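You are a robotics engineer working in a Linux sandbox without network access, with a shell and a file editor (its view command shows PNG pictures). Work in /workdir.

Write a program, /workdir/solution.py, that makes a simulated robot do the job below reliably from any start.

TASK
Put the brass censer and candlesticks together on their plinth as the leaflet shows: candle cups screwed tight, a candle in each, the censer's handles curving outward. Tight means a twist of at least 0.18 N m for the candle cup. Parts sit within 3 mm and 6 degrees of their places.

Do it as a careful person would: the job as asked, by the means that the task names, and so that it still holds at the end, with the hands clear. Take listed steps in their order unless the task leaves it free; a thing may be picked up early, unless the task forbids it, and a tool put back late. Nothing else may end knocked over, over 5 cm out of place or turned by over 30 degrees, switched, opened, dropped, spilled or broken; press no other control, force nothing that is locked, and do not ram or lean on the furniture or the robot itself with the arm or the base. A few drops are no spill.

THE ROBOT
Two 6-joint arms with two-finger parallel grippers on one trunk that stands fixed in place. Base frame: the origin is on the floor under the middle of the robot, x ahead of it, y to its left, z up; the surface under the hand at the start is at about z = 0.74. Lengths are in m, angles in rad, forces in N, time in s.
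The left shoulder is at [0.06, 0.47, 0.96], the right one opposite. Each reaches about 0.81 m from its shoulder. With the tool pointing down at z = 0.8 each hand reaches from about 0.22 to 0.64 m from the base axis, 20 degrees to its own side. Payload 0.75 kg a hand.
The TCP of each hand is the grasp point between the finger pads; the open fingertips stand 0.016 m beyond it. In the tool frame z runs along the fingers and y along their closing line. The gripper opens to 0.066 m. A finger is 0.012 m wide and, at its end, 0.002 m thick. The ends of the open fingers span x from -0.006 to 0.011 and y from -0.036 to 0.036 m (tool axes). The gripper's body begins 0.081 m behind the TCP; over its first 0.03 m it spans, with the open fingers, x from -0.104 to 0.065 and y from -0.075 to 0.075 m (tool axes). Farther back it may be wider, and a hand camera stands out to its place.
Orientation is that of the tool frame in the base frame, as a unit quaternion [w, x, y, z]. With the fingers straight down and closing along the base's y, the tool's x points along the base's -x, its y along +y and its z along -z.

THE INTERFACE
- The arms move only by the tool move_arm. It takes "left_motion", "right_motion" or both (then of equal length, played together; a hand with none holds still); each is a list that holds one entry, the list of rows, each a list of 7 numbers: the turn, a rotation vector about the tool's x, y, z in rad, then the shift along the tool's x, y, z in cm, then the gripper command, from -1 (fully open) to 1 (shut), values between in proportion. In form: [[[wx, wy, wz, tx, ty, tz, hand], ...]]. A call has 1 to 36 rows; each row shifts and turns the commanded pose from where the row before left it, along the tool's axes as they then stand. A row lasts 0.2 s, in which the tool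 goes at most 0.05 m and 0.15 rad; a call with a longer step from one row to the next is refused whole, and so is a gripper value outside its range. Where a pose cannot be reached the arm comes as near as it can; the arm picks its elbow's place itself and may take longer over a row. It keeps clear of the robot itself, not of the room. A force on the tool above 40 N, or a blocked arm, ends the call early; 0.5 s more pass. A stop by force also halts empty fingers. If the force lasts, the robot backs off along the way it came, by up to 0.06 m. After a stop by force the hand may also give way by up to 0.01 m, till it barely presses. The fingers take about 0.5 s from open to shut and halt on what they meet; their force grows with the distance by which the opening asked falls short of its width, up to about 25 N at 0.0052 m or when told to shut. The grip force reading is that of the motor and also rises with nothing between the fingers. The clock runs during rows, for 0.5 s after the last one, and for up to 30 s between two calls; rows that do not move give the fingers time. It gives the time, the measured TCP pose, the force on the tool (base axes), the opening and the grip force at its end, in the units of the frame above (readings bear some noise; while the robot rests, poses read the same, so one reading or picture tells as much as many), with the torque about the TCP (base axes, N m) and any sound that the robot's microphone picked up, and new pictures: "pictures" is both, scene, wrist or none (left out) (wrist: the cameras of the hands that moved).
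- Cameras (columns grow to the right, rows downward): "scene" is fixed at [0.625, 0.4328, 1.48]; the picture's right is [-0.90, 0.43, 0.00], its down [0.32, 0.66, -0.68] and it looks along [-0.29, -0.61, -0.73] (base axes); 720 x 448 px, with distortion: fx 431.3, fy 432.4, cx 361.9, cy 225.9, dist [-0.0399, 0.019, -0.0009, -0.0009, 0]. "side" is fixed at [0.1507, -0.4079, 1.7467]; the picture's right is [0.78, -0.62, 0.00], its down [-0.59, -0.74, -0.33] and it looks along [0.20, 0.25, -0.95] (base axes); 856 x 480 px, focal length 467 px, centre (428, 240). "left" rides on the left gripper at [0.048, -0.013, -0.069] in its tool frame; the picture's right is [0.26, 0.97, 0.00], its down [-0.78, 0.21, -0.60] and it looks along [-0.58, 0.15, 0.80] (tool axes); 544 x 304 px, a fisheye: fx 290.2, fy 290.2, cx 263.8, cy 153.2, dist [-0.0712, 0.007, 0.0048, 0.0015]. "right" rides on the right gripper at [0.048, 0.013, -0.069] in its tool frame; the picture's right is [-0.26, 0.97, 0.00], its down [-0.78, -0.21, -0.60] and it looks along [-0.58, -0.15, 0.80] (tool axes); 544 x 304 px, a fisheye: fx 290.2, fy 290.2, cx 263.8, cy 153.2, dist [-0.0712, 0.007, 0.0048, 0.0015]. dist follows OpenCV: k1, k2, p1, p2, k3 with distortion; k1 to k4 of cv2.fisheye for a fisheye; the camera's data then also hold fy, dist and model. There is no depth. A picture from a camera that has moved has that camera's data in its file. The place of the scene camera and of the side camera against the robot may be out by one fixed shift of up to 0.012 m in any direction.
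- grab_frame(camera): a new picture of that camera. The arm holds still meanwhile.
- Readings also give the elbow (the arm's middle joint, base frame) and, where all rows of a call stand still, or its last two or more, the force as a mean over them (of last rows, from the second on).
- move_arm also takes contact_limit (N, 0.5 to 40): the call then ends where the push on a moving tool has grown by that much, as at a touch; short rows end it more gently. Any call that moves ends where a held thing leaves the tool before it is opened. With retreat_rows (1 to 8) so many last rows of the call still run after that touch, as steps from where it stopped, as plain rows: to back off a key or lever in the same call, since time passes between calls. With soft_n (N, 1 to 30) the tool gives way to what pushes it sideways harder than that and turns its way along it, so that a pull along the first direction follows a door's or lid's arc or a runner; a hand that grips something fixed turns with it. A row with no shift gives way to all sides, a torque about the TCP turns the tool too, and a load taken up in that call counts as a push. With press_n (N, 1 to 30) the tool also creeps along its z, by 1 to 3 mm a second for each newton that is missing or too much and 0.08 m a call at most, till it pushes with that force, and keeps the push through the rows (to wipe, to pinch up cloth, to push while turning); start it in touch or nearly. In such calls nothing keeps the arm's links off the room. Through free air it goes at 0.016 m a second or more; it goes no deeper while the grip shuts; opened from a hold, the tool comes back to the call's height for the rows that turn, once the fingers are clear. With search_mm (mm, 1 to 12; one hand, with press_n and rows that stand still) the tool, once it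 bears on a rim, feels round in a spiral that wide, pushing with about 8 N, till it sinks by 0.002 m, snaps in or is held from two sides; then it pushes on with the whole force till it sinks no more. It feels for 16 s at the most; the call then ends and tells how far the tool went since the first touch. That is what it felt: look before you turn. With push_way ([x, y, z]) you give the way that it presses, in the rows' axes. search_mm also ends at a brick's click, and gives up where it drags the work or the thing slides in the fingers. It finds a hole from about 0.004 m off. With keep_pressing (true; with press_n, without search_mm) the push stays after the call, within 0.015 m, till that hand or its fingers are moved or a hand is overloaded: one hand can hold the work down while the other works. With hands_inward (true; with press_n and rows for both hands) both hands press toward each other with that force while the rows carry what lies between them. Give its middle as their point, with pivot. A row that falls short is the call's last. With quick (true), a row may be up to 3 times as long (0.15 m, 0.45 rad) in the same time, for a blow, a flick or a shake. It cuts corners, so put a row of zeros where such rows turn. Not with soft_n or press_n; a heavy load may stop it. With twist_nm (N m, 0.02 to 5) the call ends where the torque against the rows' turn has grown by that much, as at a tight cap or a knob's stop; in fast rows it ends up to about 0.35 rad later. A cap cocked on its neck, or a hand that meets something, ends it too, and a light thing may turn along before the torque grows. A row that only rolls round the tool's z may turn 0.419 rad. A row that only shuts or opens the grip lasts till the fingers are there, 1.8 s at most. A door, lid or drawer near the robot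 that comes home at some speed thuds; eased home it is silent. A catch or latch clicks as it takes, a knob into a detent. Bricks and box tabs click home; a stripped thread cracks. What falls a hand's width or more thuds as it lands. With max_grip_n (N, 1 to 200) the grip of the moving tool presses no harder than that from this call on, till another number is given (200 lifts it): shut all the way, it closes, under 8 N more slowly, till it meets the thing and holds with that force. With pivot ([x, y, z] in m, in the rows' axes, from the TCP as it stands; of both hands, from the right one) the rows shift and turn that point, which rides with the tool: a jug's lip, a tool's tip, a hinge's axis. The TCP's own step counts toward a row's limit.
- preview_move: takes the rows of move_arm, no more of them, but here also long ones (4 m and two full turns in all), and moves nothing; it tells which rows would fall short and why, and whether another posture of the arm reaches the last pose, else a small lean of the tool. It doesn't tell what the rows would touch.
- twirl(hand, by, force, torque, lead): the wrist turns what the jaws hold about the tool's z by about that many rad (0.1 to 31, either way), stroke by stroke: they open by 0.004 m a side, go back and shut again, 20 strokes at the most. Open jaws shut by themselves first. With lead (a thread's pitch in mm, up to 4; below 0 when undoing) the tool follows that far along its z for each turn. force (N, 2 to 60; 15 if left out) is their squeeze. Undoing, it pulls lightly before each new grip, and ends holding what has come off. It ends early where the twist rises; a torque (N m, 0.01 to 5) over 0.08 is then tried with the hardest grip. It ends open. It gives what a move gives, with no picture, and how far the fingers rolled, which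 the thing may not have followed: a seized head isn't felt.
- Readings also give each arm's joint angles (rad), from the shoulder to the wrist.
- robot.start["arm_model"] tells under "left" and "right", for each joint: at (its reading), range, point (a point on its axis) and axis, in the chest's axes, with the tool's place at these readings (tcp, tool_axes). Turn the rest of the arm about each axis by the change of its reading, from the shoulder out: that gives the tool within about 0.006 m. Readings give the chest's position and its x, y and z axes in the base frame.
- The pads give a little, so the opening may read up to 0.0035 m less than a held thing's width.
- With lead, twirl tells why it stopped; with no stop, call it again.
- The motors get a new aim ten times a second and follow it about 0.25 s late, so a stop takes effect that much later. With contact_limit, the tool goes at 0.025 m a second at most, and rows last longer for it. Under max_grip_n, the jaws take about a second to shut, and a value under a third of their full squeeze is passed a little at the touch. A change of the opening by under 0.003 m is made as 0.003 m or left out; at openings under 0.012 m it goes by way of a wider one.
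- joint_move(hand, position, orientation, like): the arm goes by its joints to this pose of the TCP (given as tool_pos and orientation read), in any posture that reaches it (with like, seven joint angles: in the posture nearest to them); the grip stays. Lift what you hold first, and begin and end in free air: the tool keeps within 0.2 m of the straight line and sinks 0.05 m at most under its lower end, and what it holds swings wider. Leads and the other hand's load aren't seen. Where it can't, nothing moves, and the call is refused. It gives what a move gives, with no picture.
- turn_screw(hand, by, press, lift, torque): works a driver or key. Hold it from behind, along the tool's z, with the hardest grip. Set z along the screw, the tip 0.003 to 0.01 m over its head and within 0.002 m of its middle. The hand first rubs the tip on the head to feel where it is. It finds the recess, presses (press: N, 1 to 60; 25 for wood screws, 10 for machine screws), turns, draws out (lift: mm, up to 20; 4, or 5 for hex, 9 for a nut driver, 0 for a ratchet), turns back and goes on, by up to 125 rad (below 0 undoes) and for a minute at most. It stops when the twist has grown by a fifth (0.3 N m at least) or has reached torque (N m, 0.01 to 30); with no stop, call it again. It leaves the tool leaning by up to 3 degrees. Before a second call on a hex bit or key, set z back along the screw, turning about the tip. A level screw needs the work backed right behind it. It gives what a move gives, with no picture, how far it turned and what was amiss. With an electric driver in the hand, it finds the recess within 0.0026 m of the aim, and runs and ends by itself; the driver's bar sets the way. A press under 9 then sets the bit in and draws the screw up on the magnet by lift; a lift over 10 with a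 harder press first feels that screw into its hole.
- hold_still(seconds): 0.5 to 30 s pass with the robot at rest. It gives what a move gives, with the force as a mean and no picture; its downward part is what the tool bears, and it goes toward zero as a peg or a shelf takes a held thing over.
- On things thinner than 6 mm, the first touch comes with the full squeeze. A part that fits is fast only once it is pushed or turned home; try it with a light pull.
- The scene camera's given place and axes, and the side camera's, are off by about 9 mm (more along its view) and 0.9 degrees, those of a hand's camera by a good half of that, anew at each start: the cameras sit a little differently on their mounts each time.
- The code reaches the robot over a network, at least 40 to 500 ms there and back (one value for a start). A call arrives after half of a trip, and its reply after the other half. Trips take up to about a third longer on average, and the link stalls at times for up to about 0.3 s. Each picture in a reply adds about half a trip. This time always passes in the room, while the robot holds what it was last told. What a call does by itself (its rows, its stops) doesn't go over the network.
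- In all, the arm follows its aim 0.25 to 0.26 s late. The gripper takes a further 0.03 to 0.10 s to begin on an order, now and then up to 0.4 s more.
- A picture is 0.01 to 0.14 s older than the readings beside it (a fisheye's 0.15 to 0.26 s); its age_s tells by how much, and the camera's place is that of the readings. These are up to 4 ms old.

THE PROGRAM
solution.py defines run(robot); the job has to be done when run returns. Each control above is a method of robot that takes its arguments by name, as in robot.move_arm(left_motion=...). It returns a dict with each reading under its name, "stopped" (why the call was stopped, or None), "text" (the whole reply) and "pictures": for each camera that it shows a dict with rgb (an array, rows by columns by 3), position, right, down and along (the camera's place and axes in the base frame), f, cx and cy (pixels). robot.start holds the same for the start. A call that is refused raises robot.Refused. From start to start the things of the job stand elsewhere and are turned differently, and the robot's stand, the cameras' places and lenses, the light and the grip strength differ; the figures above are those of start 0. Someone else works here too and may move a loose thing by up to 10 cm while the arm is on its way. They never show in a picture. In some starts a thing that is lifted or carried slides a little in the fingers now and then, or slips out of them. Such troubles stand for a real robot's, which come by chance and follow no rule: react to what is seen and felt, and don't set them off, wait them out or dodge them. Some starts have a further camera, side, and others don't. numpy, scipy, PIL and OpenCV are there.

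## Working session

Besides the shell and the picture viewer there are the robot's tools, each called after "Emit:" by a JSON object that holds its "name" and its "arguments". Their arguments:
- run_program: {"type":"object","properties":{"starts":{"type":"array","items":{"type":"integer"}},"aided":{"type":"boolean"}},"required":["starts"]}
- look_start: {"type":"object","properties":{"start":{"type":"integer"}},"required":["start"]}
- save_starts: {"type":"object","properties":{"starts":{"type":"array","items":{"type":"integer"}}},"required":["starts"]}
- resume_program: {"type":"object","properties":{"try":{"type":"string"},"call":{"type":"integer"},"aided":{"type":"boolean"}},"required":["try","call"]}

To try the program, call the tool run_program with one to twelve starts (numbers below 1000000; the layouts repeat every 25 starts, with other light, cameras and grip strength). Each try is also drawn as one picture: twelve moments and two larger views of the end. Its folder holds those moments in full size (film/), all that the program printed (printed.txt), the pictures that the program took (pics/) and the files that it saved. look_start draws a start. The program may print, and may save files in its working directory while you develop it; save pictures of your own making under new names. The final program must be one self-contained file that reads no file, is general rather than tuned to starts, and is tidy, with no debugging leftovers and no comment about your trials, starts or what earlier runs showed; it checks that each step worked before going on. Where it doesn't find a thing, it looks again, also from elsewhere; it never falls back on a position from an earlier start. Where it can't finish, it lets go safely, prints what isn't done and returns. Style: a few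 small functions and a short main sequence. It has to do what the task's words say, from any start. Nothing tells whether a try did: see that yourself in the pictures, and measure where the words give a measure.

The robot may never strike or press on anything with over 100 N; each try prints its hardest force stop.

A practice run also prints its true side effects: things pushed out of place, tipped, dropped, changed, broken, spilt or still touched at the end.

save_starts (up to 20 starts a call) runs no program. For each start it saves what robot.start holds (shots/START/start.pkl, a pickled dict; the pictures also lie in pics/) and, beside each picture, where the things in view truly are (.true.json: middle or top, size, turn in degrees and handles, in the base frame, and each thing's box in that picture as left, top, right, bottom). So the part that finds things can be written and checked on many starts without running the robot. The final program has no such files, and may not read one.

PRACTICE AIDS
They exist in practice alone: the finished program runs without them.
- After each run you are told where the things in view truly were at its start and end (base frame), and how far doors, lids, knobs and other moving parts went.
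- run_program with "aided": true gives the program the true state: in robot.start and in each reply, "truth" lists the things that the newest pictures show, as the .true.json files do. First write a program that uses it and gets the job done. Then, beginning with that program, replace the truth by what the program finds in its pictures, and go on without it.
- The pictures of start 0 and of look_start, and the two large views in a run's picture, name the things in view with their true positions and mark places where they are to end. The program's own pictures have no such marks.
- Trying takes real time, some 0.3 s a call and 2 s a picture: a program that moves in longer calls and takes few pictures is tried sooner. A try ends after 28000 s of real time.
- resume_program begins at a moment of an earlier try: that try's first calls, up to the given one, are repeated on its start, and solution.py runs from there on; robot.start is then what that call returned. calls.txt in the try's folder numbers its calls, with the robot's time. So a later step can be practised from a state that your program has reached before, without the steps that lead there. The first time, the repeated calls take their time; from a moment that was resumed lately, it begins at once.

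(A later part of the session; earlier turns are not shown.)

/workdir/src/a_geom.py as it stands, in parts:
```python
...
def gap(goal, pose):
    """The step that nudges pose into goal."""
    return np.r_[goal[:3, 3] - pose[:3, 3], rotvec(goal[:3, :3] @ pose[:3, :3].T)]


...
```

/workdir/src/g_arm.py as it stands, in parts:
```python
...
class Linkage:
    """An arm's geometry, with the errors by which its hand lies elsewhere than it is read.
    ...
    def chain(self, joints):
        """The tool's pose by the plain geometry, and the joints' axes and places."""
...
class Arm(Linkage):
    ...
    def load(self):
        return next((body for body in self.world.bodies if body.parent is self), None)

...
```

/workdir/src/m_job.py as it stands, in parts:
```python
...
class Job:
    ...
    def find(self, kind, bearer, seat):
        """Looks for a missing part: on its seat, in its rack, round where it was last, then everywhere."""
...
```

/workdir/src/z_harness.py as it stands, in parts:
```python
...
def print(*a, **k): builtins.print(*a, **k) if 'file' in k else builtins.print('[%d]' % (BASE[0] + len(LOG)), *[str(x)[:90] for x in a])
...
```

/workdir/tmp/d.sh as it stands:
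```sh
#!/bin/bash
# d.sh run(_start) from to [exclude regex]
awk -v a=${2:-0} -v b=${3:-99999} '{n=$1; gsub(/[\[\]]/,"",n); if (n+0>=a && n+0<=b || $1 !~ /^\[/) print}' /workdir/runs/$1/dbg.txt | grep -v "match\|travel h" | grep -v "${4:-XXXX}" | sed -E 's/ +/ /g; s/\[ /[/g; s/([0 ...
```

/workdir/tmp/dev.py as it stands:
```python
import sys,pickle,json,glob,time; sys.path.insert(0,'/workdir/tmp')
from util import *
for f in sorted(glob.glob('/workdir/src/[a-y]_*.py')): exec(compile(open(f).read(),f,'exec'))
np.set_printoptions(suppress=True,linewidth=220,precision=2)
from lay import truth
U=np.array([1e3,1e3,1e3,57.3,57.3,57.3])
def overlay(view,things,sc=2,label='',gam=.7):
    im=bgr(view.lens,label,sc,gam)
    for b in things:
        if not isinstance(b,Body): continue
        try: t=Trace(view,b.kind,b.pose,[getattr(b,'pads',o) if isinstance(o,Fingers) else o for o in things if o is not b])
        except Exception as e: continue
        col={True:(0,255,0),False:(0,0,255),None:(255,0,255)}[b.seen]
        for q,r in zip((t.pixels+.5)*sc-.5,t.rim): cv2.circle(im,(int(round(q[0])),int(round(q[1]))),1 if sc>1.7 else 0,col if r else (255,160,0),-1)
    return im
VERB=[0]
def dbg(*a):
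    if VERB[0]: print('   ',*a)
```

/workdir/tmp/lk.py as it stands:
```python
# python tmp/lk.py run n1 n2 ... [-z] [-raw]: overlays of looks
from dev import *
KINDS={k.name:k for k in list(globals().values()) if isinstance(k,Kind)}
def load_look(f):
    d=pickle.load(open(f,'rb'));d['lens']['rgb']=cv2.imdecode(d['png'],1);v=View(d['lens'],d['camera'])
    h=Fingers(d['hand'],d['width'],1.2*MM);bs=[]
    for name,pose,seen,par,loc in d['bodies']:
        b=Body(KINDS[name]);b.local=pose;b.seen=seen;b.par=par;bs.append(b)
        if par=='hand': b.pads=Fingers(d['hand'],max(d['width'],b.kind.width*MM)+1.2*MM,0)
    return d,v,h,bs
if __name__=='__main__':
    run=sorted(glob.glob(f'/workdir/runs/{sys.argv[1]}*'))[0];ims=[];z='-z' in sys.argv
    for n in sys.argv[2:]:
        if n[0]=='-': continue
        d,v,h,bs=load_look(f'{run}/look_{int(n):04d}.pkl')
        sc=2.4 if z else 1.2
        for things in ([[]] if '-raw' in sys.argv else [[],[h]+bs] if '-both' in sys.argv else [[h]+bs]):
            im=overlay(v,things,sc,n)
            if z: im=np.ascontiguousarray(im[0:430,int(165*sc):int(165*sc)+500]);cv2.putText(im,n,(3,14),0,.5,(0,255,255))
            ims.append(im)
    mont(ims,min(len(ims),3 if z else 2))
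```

```bash
cd /workdir && cat tmp/jl.py; bash tmp/d.sh 019_start3 1150 1166 "look" | cut -c1-110;  bash tmp/d.sh 019_start3 1390 1404 | cut -c1-110; cd tmp; python jl.py 019_start3 right 1150 1165;  python jl.py 019_start3 right 1388 1403
```

```text
# replay the log: aim joints by IK of commanded pose vs joints read
from dev import *
def replay(run,side):
    start,LOG=pickle.load(open(glob.glob(f'/workdir/runs/{run}*')[0]+'/log.pkl','rb'))
    l=Linkage(start,side);l.low=l.low-1;l.high=l.high+1;C=None;aim=l.zero;out=[]
    for n,(name,kw,r) in enumerate(LOG):
        rows=[]
        if name=='joint_move' and kw['hand']==side:
            w,*x=kw['orientation'];C=frame(kw['position'],Rotation.from_quat([*x,w]).as_matrix());aim=np.array(kw['like'])[JOINTS];rows=[aim]
        elif side+'_motion' in kw and C is not None:
            for row in kw[side+'_motion'][0]:
                C=C@frame(np.array(row[3:6])/100,row[:3]);aim=l.solve(C,aim)[0];rows.append(aim)
        else: continue
        out.append((n+1,np.array(rows),np.array(r[side+'_joint angles'])[JOINTS],r))
    return l,out
if __name__=='__main__':
    np.set_printoptions(formatter={'float':lambda x:'%4.0f'%x})
    l,out=replay(sys.argv[1],sys.argv[2]);a,b=int(sys.argv[3]),int(sys.argv[4])
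    for (n0,r0,q0,_),(n,rows,q,r) in zip(out,out[1:]):
        if a<=n<=b and (abs(rows[-1]-r0[-1]).max()>1e-4 or (q!=q0).any()): print(n,'%2d'%len(rows),'da',np.clip((rows[-1]-r0[-1])*1e3,-999,999),'dq',np.clip((q-q0)*1000,-999,999),'lag',(rows[-1]-q)*1000)
[1156] line [0.2 -9.0]
[1157] line [-1.0 2.2]
[1158] line [-0.8 3.0]
[1159] line [-0.6 3.2]
[1160] line [-0.5 3.1 ]
[1161] line [-0.4 2.8]
[1162] line [-0.4 2.6]
[1163] pick off [0.2 1.2 -2.2]
[1165] closed 52.5 32.8
[1166] MOVED drip pan [5.3 9.0 -0.5 -0.5 -0.2 0.2] 79
[1390] STOP move_arm stopped in row 22 (right hand): the torque grew by the amount asked; the commanded pose i
[1390] stroke 4.2 turns True -0.1 24.8 [0.8 0.6 1.2 -0.0 1.2 -1.0] [0.1 0.9 95.6]
[1395] look r [0. -0.9 0.5 0.2 -0.1 -0.1] cup+78/96 pan+78/98 foot+76/97
[1395] line [-5.9 16.5]
[1396] line [-2.0 5.8]
[1397] line [-0.2 6.0]
[1398] line [-0.2 4.8]
[1399] line [-0.1 3.9]
[1400] line [-0.1 6.1]
[1401] line [-0.9 7.5 ]
[1402] pick off [5.8 6.7 10.9]
[1404] closed 0.0 24.0
[1404] TROUBLE the candle cup is not between the fingers
1151  6 da [  -8   38    4    2  -61   -9] dq [  -6   37   24    2  -66   -9] lag [  -0  -18  -44  -14  -17   -3]
1152  1 da [   0    0   -0    0    0   -0] dq [   0    0    0    0   -2   -7] lag [  -0  -18  -44  -14  -15    4]
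1153  5 da [   3   31    8    0  -39    7] dq [   0   22   11    1  -38    4] lag [   3   -9  -47  -14  -16    7]
1154  1 da [  -0    0   -0    0    0   -0] dq [   0    0    0    0    0    1] lag [   3   -9  -47  -14  -16    6]
1155  5 da [   1   14   -4   -1  -10    4] dq [   2   -1    7   -7  -21   13] lag [   2    6  -58   -9   -5   -3]
1156  1 da [   0    0   -0    0    0   -0] dq [   0    0   -2    0    0    1] lag [   2    6  -56   -9   -5   -4]
1157  3 da [   0   -0    0   -0  -54    0] dq [   2    7   -4    2  -49   -5] lag [   0   -1  -52  -11  -10    1]
1158  4 da [  -6   -0    0   -0   13    0] dq [   0    0    0    2   -6   -3] lag [  -6   -1  -52  -13    9    4]
1159  3 da [  -1   -0    0   -0   -2    0] dq [   0    1   -3    0    4    1] lag [  -7   -2  -49  -13    3    3]
1160  3 da [  -1   -0    0   -0    5    0] dq [  -2    7  -16    0   17   -1] lag [  -6   -9  -33  -13   -9    4]
1161  3 da [   1    0   -0    0   16   -0] dq [   0    0    0    0    2   -2] lag [  -5   -9  -33  -13    5    6]
1162  3 da [  -1    0   -0    0    1   -0] dq [   0   -1    2   -2   -2    0] lag [  -6   -8  -35  -11    8    6]
1163  3 da [  -1   -0    0   -0   -3    0] dq [   0    0    0    2    0    0] lag [  -6   -8  -35  -13    5    6]
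1164  1 da [   5  -32   40   10  -16  -10] dq [   0  -13   24    0   -3   -9] lag [  -1  -28  -19   -2   -8    6]
1165  4 da [   0    0   -0    0    0   -0] dq [  -3   -7   14    3  -11   -1] lag [   2  -21  -33   -5    3    7]
1388  4 da [  -0   -0    0    0   -0   -0] dq [   0    0    0    0    0    4] lag [  -0  -39   -4   -2  -29   -1]
1389  4 da [   0   28    0   -0   -0    0] dq [   0    3   -5    0    3   -2] lag [  -0  -14    1   -2  -32    1]
1390 36 da [  -0    0   -0    0    0  999] dq [  -3   -2    7    0    2  999] lag [   3  -12   -6   -2  -34 1129]
1391  1 da [   7  -37   -8  -70   17   29] dq [   1    0    0    0  -12    0] lag [   9  -49  -14  -72   -4 1158]
1392  4 da [   0    0   -0    0    0   -0] dq [   0  -14    0   -4  -14   -5] lag [   9  -35  -14  -68   10 1163]
1393 23 da [ -29   22  -37   97   -3 -999] dq [  -5   25 -108   58  115 -999] lag [ -16  -38   57  -30 -108 1118]
1394  7 da [   8    7   27  -55  -61   20] dq [   0    0   40   -2  -93  -14] lag [  -7  -32   44  -83  -76 1152]
1395  1 da [  -0    0   -0    0    0   -0] dq [   2    0    0    0    0    0] lag [  -9  -32   44  -83  -76 1152]
1396  4 da [  -6  -22   40   61    8  -16] dq [  -9    0    5    3   44   -2] lag [  -6  -53   79  -25 -112 1138]
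1397  3 da [  -1   -3    6   -7   -6    4] dq [  -3    0    0   -3   -2    3] lag [  -4  -56   84  -29 -116 1139]
1398  3 da [   0    0    0   -1   -0    0] dq [   0    0   -1    2    9    0] lag [  -4  -56   85  -32 -125 1139]
1399  3 da [  -0   -0   -0    3    1   -1] dq [   0    0   12    0  -10   -1] lag [  -4  -56   73  -29 -114 1139]
1400  3 da [   0    0    0  -14   -6    6] dq [   0    0    0    1  -11    0] lag [  -4  -56   73  -44 -109 1145]
1401  3 da [   0    0    0   -1   -0    0] dq [   0    0   -4    4   -2    0] lag [  -4  -56   77  -48 -107 1145]
1402  3 da [  -0   -1    2    5    1   -1] dq [   0    2   -1   -4    2    0] lag [  -4  -60   81  -40 -108 1143]
1403  1 da [  12  -29  -25  -82   24   27] dq [   0  -13    0   -1  -23   -7] lag [   7  -76   56 -120  -61 1178]
```

```bash
cd /workdir/tmp && cat > lg.py <<'E'
from dev import *
np.set_printoptions(formatter={'float':lambda x:'%4.0f'%x})
run=sys.argv[1];a,b=int(sys.argv[2]),int(sys.argv[3])
start,LOG=pickle.load(open(f'/workdir/runs/{run}/log.pkl','rb'))
L={s:Linkage(start,s) for s in('left','right')}
for f in sorted(glob.glob(f'/workdir/runs/{run}/look_*.pkl'))[::int(sys.argv[4]) if len(sys.argv)>4 else 1]:
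    if a<=int(f[-8:-4])<=b:
        d=pickle.load(open(f,'rb'));l=L[d['side']]
        print(d['n'],d['side'][0],'q',d['joints']*1e3,'lag',(d['aim']-d['joints'])*1e3,'sl',d['slack'].astype(int),'mis',gap(d['read'],l.chain(d['joints'])[0])[:3]*1e4)
E
python lg.py 019_start3 1136 1175; python lg.py 019_start3 1275 1404; python - <<'E'
import pickle
s,L=pickle.load(open('/workdir/runs/019_start3/log.pkl','rb'))
for i in (1148,1150,1392): print(L[i][2]['text'][:700],'\n')
E
```

```text
1136 r q [1030 1019  225  -21 1620  -14] lag [   5  -85  580  -10 -519   -5] sl [ 1 -1  1 -1 -1 -1] mis [  -4    2   -7]
1142 l q [ 948  269 1511   17 1326  251] lag [   4  -41   -4    2    0    4] sl [ 1 -1 -1  1  1 -1] mis [  -5   -0   -5]
1145 l q [1075  565 1038   16 1508 1597] lag [   2  -46    3   -4   -2    8] sl [ 1 -1  1 -1  1  1] mis [   0    1  -10]
1150 r q [1037  993  831  -26 1124   14] lag [   2  -20  -24  -14  -23   -3] sl [ 1  1  1 -1 -1  1] mis [   3   -2   -7]
1152 r q [1031 1030  855  -24 1056   -2] lag [  -0  -18  -44  -14  -15    4] sl [-1  1 -1 -1 -1 -1] mis [  -2    2    3]
1154 r q [1031 1052  866  -23 1018    3] lag [   3   -9  -47  -14  -16    6] sl [ 1  1 -1 -1 -1  1] mis [  -1    0   -1]
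1156 r q [1033 1051  871  -30  997   17] lag [   2    6  -56   -9   -5   -4] sl [ 1  1 -1 -1 -1  1] mis [  -3    3   -2]
1166 r q [1030 1045  890  -23  949   -3] lag [   2  -21  -35   -5    3    7] sl [0 0 0 0 0 0] mis [  -6    3    3]
1168 r q [1031  991  918  -17 1011   -2] lag [   1  -68  -34  -11   -6   -0] sl [ 0 -1 -1  0  1  1] mis [  -3   -3   -8]
1172 r q [ 354  162 1873  143  927 -691] lag [  -6  -10    0   39  -43  -32] sl [-1  1  1  1 -1 -1] mis [  -1    3   -3]
1174 r q [ 332  164 1948  154  853 -733] lag [  -8  -16    4   43  -44  -39] sl [-1  1  1  1 -1 -1] mis [  -1   -1    1]
1278 r q [1030 1052  646  -23 1358  -12] lag [   2  -13  -60  -13    5    1] sl [ 1  1 -1 -1  1  1] mis [  -3   -1   -2]
1280 r q [1030 1089  661  -21 1314  -12] lag [   3   -7  -65  -16   -1   -1] sl [ 1  1 -1 -1 -1  1] mis [  -6   -1   -5]
1282 r q [1031 1122  677  -23 1262  -10] lag [   1   -9  -58  -14    1   -3] sl [ 1  1 -1 -1 -1  1] mis [  -4   -3  -10]
1284 r q [1031 1140  681  -23 1248   -9] lag [   1  -14  -52  -15   -6   -1] sl [ 1  1 -1 -1 -1  1] mis [  -5    7    8]
1294 r q [1025 1121  721  -19 1199  -14] lag [   3  -18  -46   -7    6    2] sl [0 0 0 0 0 0] mis [   3    2   11]
1296 r q [1030 1068  745  -17 1257  -12] lag [  -2  -60  -47   -9    5   -6] sl [ 0 -1 -1  0  1  1] mis [   4   -0   -0]
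1300 r q [ 864  614 1173  -26 1323  -82] lag [  -0  -73   -0   -3  -29   -1] sl [ 1 -1  1 -1 -1  1] mis [  -2   -0   -8]
1302 r q [ 857  586 1279  -30 1251  -93] lag [  -0  -70    1   -4  -34   -6] sl [-1 -1  1 -1 -1 -1] mis [  -3    2   -7]
1304 r q [ 864  586 1306  -38 1213  -91] lag [   2  -64   -4   -8  -32    2] sl [ 1 -1  1 -1 -1  1] mis [   3    7    4]
1306 r q [ 867  593 1307  -45 1204  -77] lag [   0  -19  -15   -4  -35   -5] sl [ 1  1 -1 -1 -1  1] mis [  -1   -2   -4]
1318 r q [ 864  611 1307  -44 1178  -80] lag [  -2  -35   -9   -1  -16   -5] sl [0 0 0 0 0 0] mis [   1    0    1]
1323 r q [ 859  606 1293  -37 1215  -87] lag [   1  -65  -15   -3  -23   -1] sl [ 0 -1 -1  0  1  0] mis [  -5    0   -5]
1335 r q [ 855  607 1278  -31 1206 -2909] lag [   2  -66  -10   -4  -26   -2] sl [ 0 -1 -1  0  1 -1] mis [  -1    4   -0]
1350 r q [ 855  613 1276  -33 1213 -323] lag [   1  -63  -22   -0  -20   -3] sl [-1 -1 -1  1  1 -1] mis [   1    4   -2]
1362 r q [ 857  621 1243  -35 1227 -2843] lag [   2  -63   -5   -2  -30   -2] sl [ 0 -1 -1  0  1 -1] mis [  -1    2   -2]
1374 r q [ 859  628 1236  -33 1243 -2857] lag [   3  -63   -8   -4  -31    3] sl [ 0 -1 -1  0  1 -1] mis [   3    1   -3]
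1386 r q [ 855  634 1230  -26 1237 -2862] lag [   4  -39   -4   -4  -33   -8] sl [ 0  0  0  0  0 -1] mis [  -7    3   -2]
1395 r q [ 850  646 1164   28 1237 -2937] lag [  -1    5    8    6   -8    6] sl [ 1  1  1  1 -1 -1] mis [   1   -3   -2]
clock: 1756.2
left_tool_pos: [0.3015, 0.2984, 0.9683]
left_orientation: [0.008, -0.005, 1.0, -0.017]
left_contact_force: [-1.7, 0.4, 1.8]
left_moment: [0.06, 0.15, 0.0]
left_gripper_width: 0.0659
left_finger_force: 0.1
left_joint angles: [0.604, -0.176, 0.0, 2.079, 0.021, 1.206, 0.606]
left_elbow: [0.065, 0.4669, 1.2659]
right_tool_pos: [0.3763, 0.055, 0.8026]
right_orientation: [0.091, -0.491, 0.866, 0.038]
right_contact_force: [2.4, 4.3, 4.8]
right_moment: [-0.32, 0.19, 0.0]
right_gripper_width: 0.0659
right_finger_force: 0.1
right_joint angles: [1.037, 0.993, 0.0, 0.831, -0.026, 1.124, 0.014]
right_elbow: [0.2051, -0.226, 1.0739]
right joints allow a turn about the tool's z of: [2.967, -2 

clock: 1759.0
left_tool_pos: [0.3015, 0.2984, 0.9681]
left_orientation: [0.008, -0.005, 1.0, -0.017]
left_contact_force: [-1.6, 1.6, 1.7]
left_moment: [0.06, 0.1, 0.01]
left_gripper_width: 0.0659
left_finger_force: 0.0
left_joint angles: [0.604, -0.176, 0.0, 2.079, 0.021, 1.206, 0.606]
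left_elbow: [0.0651, 0.4659, 1.2659]
right_tool_pos: [0.3785, 0.0537, 0.7754]
right_orientation: [0.093, -0.493, 0.864, 0.04]
right_contact_force: [-11.3, -16.6, 3.6]
right_moment: [-0.17, 0.08, -0.03]
right_gripper_width: 0.0659
right_finger_force: 0.1
right_joint angles: [1.031, 1.03, 0.0, 0.855, -0.024, 1.058, 0.005]
right_elbow: [0.208, -0.2229, 1.0639]
right joints allow a turn about the tool's z of: [2.9 

clock: 2246.0
left_tool_pos: [0.3025, 0.3011, 0.9743]
left_orientation: [0.016, -0.008, 1.0, -0.021]
left_contact_force: [-0.3, -0.2, 0.7]
left_moment: [0.03, 0.01, 0.01]
left_gripper_width: 0.0414
left_finger_force: 0.1
left_joint angles: [0.599, -0.195, 0.0, 2.079, 0.017, 1.21, 0.609]
left_elbow: [0.0601, 0.4699, 1.266]
right_tool_pos: [0.4069, -0.0682, 0.9049]
right_orientation: [-0.023, 0.952, 0.306, 0.011]
right_contact_force: [-6.2, -7.8, 1.0]
right_moment: [-0.02, 0.11, -0.03]
right_gripper_width: 0.0418
right_finger_force: 0.1
right_joint angles: [0.848, 0.646, 0.0, 1.124, 0.03, 1.33, -2.923]
right_elbow: [0.2111, -0.2992, 1.164]
right joints allow a turn about the tool's z of: [5.93 
```

```bash
cd /workdir/tmp && python - <<'E'
import pickle,glob,re,collections
s,L=pickle.load(open('/workdir/runs/019_start3/log.pkl','rb'))
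for i in range(1130,1137):
    n,kw,r=L[i];print(i+1,n,list(kw),len(list(kw.values())[0][0]),r['right_joint angles'],r['right_tool_pos'],repr(r['text'][r['text'].find('chest axes'):][70:400]))
C=collections.Counter()
for f in glob.glob('/workdir/runs/01[0-9]*/log.pkl'):
    s,L=pickle.load(open(f,'rb'))
    for i,(n,kw,r) in enumerate(L):
        for l in r.get('text','').splitlines():
            if not re.match(r'(left|right|clock|chest|picture)',l): C[re.sub(r'[-\d.]+','#',l)[:170]]+=1
for k,v in C.most_common(20): print(v,k)
E
python jl.py 019_start3 right 1131 1149
```

```text
1131 move_arm ['left_motion'] 12 [0.225, -0.276, 0.0, 2.183, -0.03, 1.234, 0.246] [0.3137, -0.4176, 0.9662] ''
1132 move_arm ['left_motion'] 19 [0.225, -0.276, 0.0, 2.183, -0.03, 1.234, 0.246] [0.3137, -0.4176, 0.9662] ''
1133 move_arm ['left_motion'] 4 [0.225, -0.276, 0.0, 2.183, -0.03, 1.234, 0.246] [0.3137, -0.4176, 0.9662] ''
1134 move_arm ['right_motion'] 30 [1.03, 1.023, 0.0, 0.248, -0.021, 1.609, -0.014] [0.3853, 0.0641, 0.9617] ''
1135 move_arm ['right_motion'] 15 [1.03, 1.019, 0.0, 0.227, -0.021, 1.62, -0.014] [0.3855, 0.0643, 0.9701] ''
1136 move_arm ['right_motion', 'pictures'] 1 [1.03, 1.019, 0.0, 0.225, -0.021, 1.62, -0.014] [0.3854, 0.0643, 0.9702] ''
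1137 move_arm ['right_motion'] 8 [1.031, 1.014, 0.0, 0.213, -0.021, 1.641, -0.016] [0.3837, 0.0619, 0.9775] ''
6 stopped in row # (right hand): the held thing left the tool; the commanded pose is now the measured one
6 stopped in row # (right hand): the torque grew by the amount asked; the commanded pose is now the measured one
1 fingers rolled: #
1 strokes: #
1 stopped: the grip shut on nothing
1 heard: thud
1134 30 da [ 811  999 -999    8  339 -261] dq [ 801  999 -999   10  379 -262] lag [   6  -63   78   -3  -43   -3]
1135 15 da [  -1  -27  479   -6 -466   -2] dq [   0   -4  -21    0   11    0] lag [   5  -85  578  -10 -519   -5]
1136  1 da [  -0    0   -0    0    0   -0] dq [   0    0   -2    0    0    0] lag [   5  -85  580  -10 -519   -5]
1137  8 da [   0  -29 -462   -0  447    0] dq [   1   -5  -12    0   21   -2] lag [   4 -109  130  -10  -93   -3]
1138 32 da [-812 -999  999   -9 -315  271] dq [-792 -999  999  -45 -349  288] lag [ -15  -42   27   26  -59  -20]
1139  4 da [  -3    2   12    9  -16   -9] dq [  -3   -3   14    3  -20   -1] lag [ -15  -37   25   32  -56  -28]
1148 30 da [ 818  999 -999   -0  345 -240] dq [ 797  999 -999   39  288 -264] lag [   6  -34  -52   -7    2   -4]
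1149 12 da [  -0   24  473   -8 -460    8] dq [   4   10  445   -2 -436    7] lag [   2  -20  -24  -14  -23   -3]
```

```bash
cd /workdir/tmp && bash d.sh 019_start3 286 345 "  line\|  down" | cut -c1-120; grep lowered ../runs/019_start3/dbg.txt | grep lid | sed -E 's/ +/ /g' | cut -c1-80; bash d.sh 019_start3 510 560 "  line\|  down" | cut -c1-120;  ls ../runs/019_start3/ | grep "look_0[23]" | tr '\n' ' ' | tail -c 700
```

```text
[289] look r [-1.1 -0.5 -0.1 0.1 -0.1 -0.3] bowl+80/93 lid+75/89 hand+79/95 hand+77/89
[291] look r [0. 0.1 0.3 -0.1 0. -0.1] bowl+71/94 lid+73/76 hand+79/97 hand+78/90
[293] MOVED lid [-1.4 -1.0 1.3 -4.1 5.8 -0.6] 151
[293] look r [-0.3 0.3 0.2 -0. -0. 0. ] bowl+72/82 lid+74/94 hand+79/94 hand+77/95
[295] look r [-0. -0.3 0.3 0. 0. -0. ] bowl+76/96 lid+73/81 hand+83/93 hand+79/96
[313] look r [-0.2 -0.4 -0.1 0. 0. -0. ] bowl+77/94 lid+71/75 hand+81/92
[313] lowered lid 0 [-0.8 0.1 4.0 -0.3 1.5 -0.6]
[315] look r [0. 0. 0.1 0. 0.1 -0.1] bowl+75/96 lid+73/90 hand+81/94 hand+79/96
[317] look r [0.1 -0. 0.1 0. -0. 0. ] bowl+75/96 lid+73/86 hand+82/91 hand+80/95
[326] look r [-0.3 0.1 -0. -0. -0.1 0. ] bowl+77/94 lid+73/77 hand+81/92 hand+77/96
[326] lowered lid 1 [-0.3 -0.0 4.4 -0.6 0.7 -0.4]
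[328] look r [-0.2 0. 0.2 -0. 0. 0. ] bowl+76/93 lid+74/93 hand+81/93 hand+78/94
[330] look r [-0.1 -0.1 -0.2 -0. -0. -0. ] bowl+74/95 lid+71/93 hand+80/92 hand+81/96
[341] look r [-0.3 0.2 -0.1 0. -0. -0. ] bowl+79/96 lid+74/84 hand+82/91 hand+80/97
[341] lowered lid 2 [1.3 1.2 6.0 0.3 -0.4 -0.2]
[343] look r [-0. -0.1 0.2 0. 0. -0. ] bowl+76/96 lid+75/95 hand+83/95 hand+79/96
[345] look r [-0. 0.1 0. 0.1 -0. -0. ] bowl+77/98 lid+73/94 hand+82/93 hand+81/97
[313] lowered lid 0 [-0.87 0.17 4.02 -0.35 1.5 -0.69]
[326] lowered lid 1 [-0.34 -0.05 4.48 -0.68 0.72 -0.47]
[341] lowered lid 2 [ 1.37 1.22 6.02 0.32 -0.48 -0.27]
[357] lowered lid 3 [ 2.06 -1.81 9.4 -0.28 0.31 -0.1 ]
[375] lowered lid 4 [-0.65 -1.27 4.91 0.32 0.44 0.07]
[388] lowered lid 5 [ 2.25 0.27 6.07 0.37 -0.39 -0.01]
[402] lowered lid 6 [ 1.94 2.33 5.09 0.05 -0.04 0.04]
[420] lowered lid 7 [ 0.09 -0.77 4.85 -0.15 0.08 0.12]
[437] lowered lid 8 [0.51 0.12 4.67 0.04 0.31 0.31]
[450] lowered lid 9 [-1.84 -0.38 4.61 -0.21 0.58 -0.14]
[468] lowered lid 10 [-1.91 -1.8 4.62 -0.58 0.98 0.09]
[487] lowered lid 11 [ 2.24 3.09 6.15 0.1 -0.4 0.44]
[500] lowered lid 12 [-1.95 -0.82 4.52 -0.14 0.45 -0.1 ]
[511] lowered lid 13 [ 1.62 0.79 4.89 -0. 0.33 0.13]
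[527] lowered lid 0 [-2.32 1.62 4.51 -0.13 0.76 -0.23]
[563] lowered lid 0 [-1.15 0.07 2.09 -0.32 0.55 -0.17]
[511] look r [-0.7 -0. -0.2 0. -0.1 -0.1] bowl+79/95 lid+74/90 hand+81/93 hand+80/90
[511] lowered lid 13 [1.6 0.7 4.8 -0. 0.3 0.1]
[512] TROUBLE the lid does not go in
[516] look r [0.6 -0.1 -0.5 0.2 0.1 -0. ] lid+73/94
[518] look r [0.2 -0.7 0. 0.3 0. 0.1] lid+74/93
[520] look r [-0.2 -0.1 -0.1 -0. -0. 0. ] lid+70/93
[527] look r [-0.1 0.1 0. -0. -0. 0. ] lid+68/86
[527] lowered lid 0 [-2.3 1.6 4.5 -0.1 0.7 -0.2]
[529] look r [1.2 0.3 0.4 -0. -0. 0.1] lid+70/75
[531] look r [-0.1 -0. -0. 0.1 0.1 -0. ] lid+73/87
[531] state saved lid
[531] plan right lid pitch 0 strain 0.0
[535] look r [0. 0.1 0.6 -0.1 0. -0. ] 
[537] look r [-0.2 -0.9 0.2 0.3 0.1 0.1] lid+78/96
[539] look r [0.2 -0.1 -0.2 0. 0. 0. ] lid+73/89
[541] look r [0.2 0.1 -0.2 -0. -0.1 0. ] lid+73/88
[541] pick off [0.7 0.5 0.5]
[543] closed 5.2 33.3
[544] look r [-0. -0.1 -0.1 0. -0. 0. ] lid+78/92
[546] look r [-0.1 -0.1 -0.1 0.2 0.1 -0. ] lid+79/89
[546] in hand True [-0. -0.0 -0.2 0.8 0.2 -0.0] 5.2
[550] look r [-0.5 0.1 0.4 0. 0.1 -0.2] bowl+81/99 lid+74/87 hand+79/98 hand+77/91
[552] look r [0.1 0. 0.1 0. 0. -0.1] bowl+71/93 lid+73/80 hand+78/92 hand+77/94
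[554] look r [0. -0.2 0.4 -0.1 0. 0.1] bowl+70/80 lid+74/81 hand+78/94 hand+78/96
[556] look r [-0.1 0.2 -0.1 -0.1 -0. -0. ] bowl+71/74 lid+71/76 hand+79/94 hand+78/90
look_0206.pkl look_0208.pkl look_0210.pkl look_0214.pkl look_0216.pkl look_0218.pkl look_0220.pkl look_0224.pkl look_0226.pkl look_0230.pkl look_0232.pkl look_0234.pkl look_0236.pkl look_0247.pkl look_0249.pkl look_0251.pkl look_0267.pkl look_0269.pkl look_0271.pkl look_0274.pkl look_0276.pkl look_0278.pkl look_0280.pkl look_0283.pkl look_0285.pkl look_0289.pkl look_0291.pkl look_0293.pkl look_0295.pkl look_0313.pkl look_0315.pkl look_0317.pkl look_0326.pkl look_0328.pkl look_0330.pkl look_0341.pkl look_0343.pkl look_0345.pkl look_0357.pkl look_0359.pkl look_0361.pkl look_0375.pkl look_0377.pkl look_0379.pkl look_0388.pkl look_0390.pkl look_0392.pkl 
```

```bash
cd /workdir/tmp && python lk.py 019_start3 285 291 293 313 326 554 -z; bash d.sh 019_start3 295 313 "look" | cut -c1-100; grep "lowered lid" ../runs/01[69]*/dbg.txt | grep -v start3/ | sed -E 's/ +/ /g'
```

```text
[295] line [0.1 -2.2]
[296] line [0.2 -1.5]
[297] line [-0.0 -0.6]
[298] line [-0.3 0.9]
[299] line [1.3 0.5]
[300] line [1.2 -1.7]
[301] line [-0.0 0.5]
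[303] down [-0. 1.8 11.3 0.5 0.0 -0.1] [1. 9. -13. -7. 0. 7.]
[304] down [-0.0 1.2 9.9 0.4 0.1 -0.3 ] [1. 8. -13. -3. 0. 4.]
[305] down [-0.1 1.1 8.9 0.4 0.2 -0.1] [1. 8. -13. -3. 0. 4.]
[306] down [-0.9 1.8 8.6 0.3 0.2 -0.3 ] [-1. 7. -13. -3. 0. 2.]
[307] down [-1.0 1.4 6.3 0.0 0.3 -0.4] [-3. 8. -13. 0. 0. -3.]
[308] down [-1.0 1.4 6.1 0.0 0.3 -0.4] [-3. 8. -13. 0. 0. -3.]
[309] down [-0.5 0.2 4.4 0.0 0.6 -0.4] [2. 8. -13. -3. 0. 2.]
[310] down [-0.5 0.1 4.2 0.1 0.7 -0.4] [2. 7. -9. -5. -3. 4.]
[311] down [-0.1 0.4 3.9 -0.0 0.7 -0.3] [2. 12. -9. -3. -1. 4.]
[313] lowered lid 0 [-0.8 0.1 4.0 -0.3 1.5 -0.6]
../runs/019_start1/dbg.txt:[298] lowered lid 0 [-2.07 -2.25 0.05 -4.55 5.08 0.2 ]
../runs/019_start10/dbg.txt:[285] lowered lid 0 [-0.98 -0.24 0.14 -0.21 0.19 0.38]
```

View /workdir/tmp/a.png

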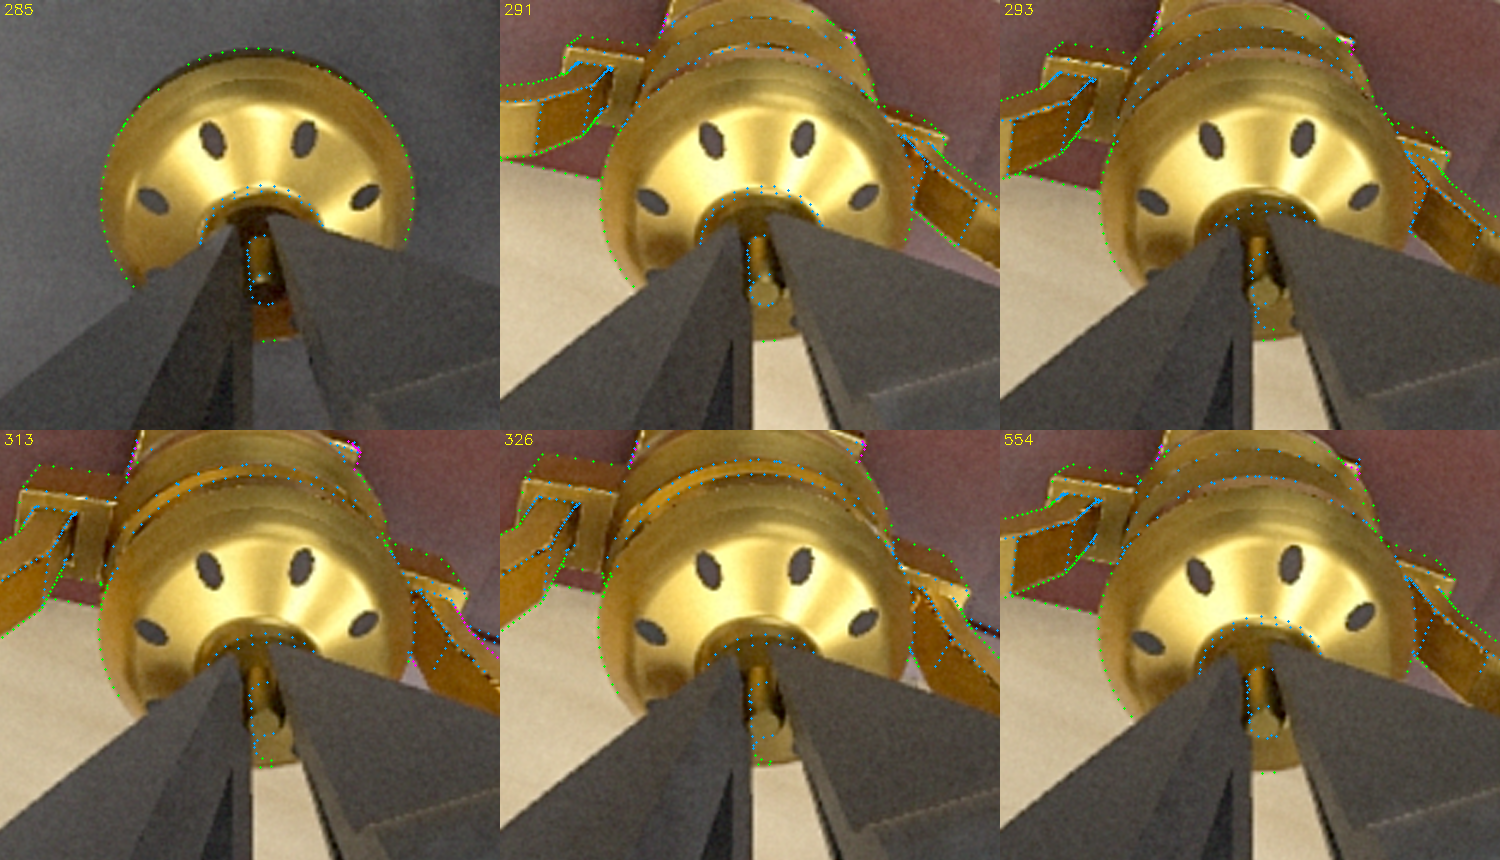

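```bash
cd /workdir; ls; wc -l src/*.py; cat build.py
```

```text
build.py
pics
runs
shots
solution.py
src
start0
tmp
   74 src/a_geom.py
  140 src/b_shape.py
   77 src/c_parts.py
   71 src/d_view.py
  147 src/e_fit.py
  143 src/f_world.py
  341 src/g_arm.py
   60 src/h_travel.py
   97 src/i_find.py
   92 src/j_search.py
  204 src/k_handle.py
   64 src/l_screw.py
  174 src/m_job.py
   51 src/z_harness.py
 1735 total
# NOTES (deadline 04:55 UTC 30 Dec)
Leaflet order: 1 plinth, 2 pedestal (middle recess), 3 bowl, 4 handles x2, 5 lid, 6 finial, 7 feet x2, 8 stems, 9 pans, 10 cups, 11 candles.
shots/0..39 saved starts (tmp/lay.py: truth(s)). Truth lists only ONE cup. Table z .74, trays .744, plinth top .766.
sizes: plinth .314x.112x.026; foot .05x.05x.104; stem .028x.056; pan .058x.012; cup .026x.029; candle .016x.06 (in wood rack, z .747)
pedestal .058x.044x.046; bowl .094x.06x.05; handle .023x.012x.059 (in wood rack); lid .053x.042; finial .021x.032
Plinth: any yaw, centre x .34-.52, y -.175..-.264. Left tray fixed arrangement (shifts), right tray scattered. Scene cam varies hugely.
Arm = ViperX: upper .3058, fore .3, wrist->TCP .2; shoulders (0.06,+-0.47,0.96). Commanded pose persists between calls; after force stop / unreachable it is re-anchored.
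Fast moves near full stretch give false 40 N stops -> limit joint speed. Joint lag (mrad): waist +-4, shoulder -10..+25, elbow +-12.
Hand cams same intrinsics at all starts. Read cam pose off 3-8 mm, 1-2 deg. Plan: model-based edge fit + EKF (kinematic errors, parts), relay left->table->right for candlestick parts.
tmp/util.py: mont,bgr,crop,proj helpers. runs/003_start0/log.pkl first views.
Avoid wrist singularity (wrist pitch joint < .3): it flips and arm goes wild. Real time ~2 s/picture.
"""python build.py [experiment.py | RUN:CALL]...: dev build; python build.py final: tidy build."""
import glob, re, sys
src = ''.join(open(f).read() for f in sorted(glob.glob('/workdir/src/[a-y]_*.py')))
if 'final' in sys.argv:
    src = ''.join(l for l in src.splitlines(True) if not l.lstrip().startswith('dbg(') and not l.rstrip().endswith('# dbg')).rstrip() + '\n'
else:
    src = src.replace('job, failures = Job(robot)', 'job, failures = resumed(robot)')
    src += '\nmain = run\n' + open('/workdir/src/z_harness.py').read()
    for arg in sys.argv[1:]:
        if ':' in arg: src += 'RESUME = (%r, %s)\n' % (sorted(glob.glob('/workdir/runs/%s*' % arg.split(':')[0]))[0].split('/')[-1], arg.split(':')[1])
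        else: src += open(arg).read()
compile(src, 'solution.py', 'exec')
open('/workdir/solution.py', 'w').write(src); print(len(src.splitlines()), 'lines')
```

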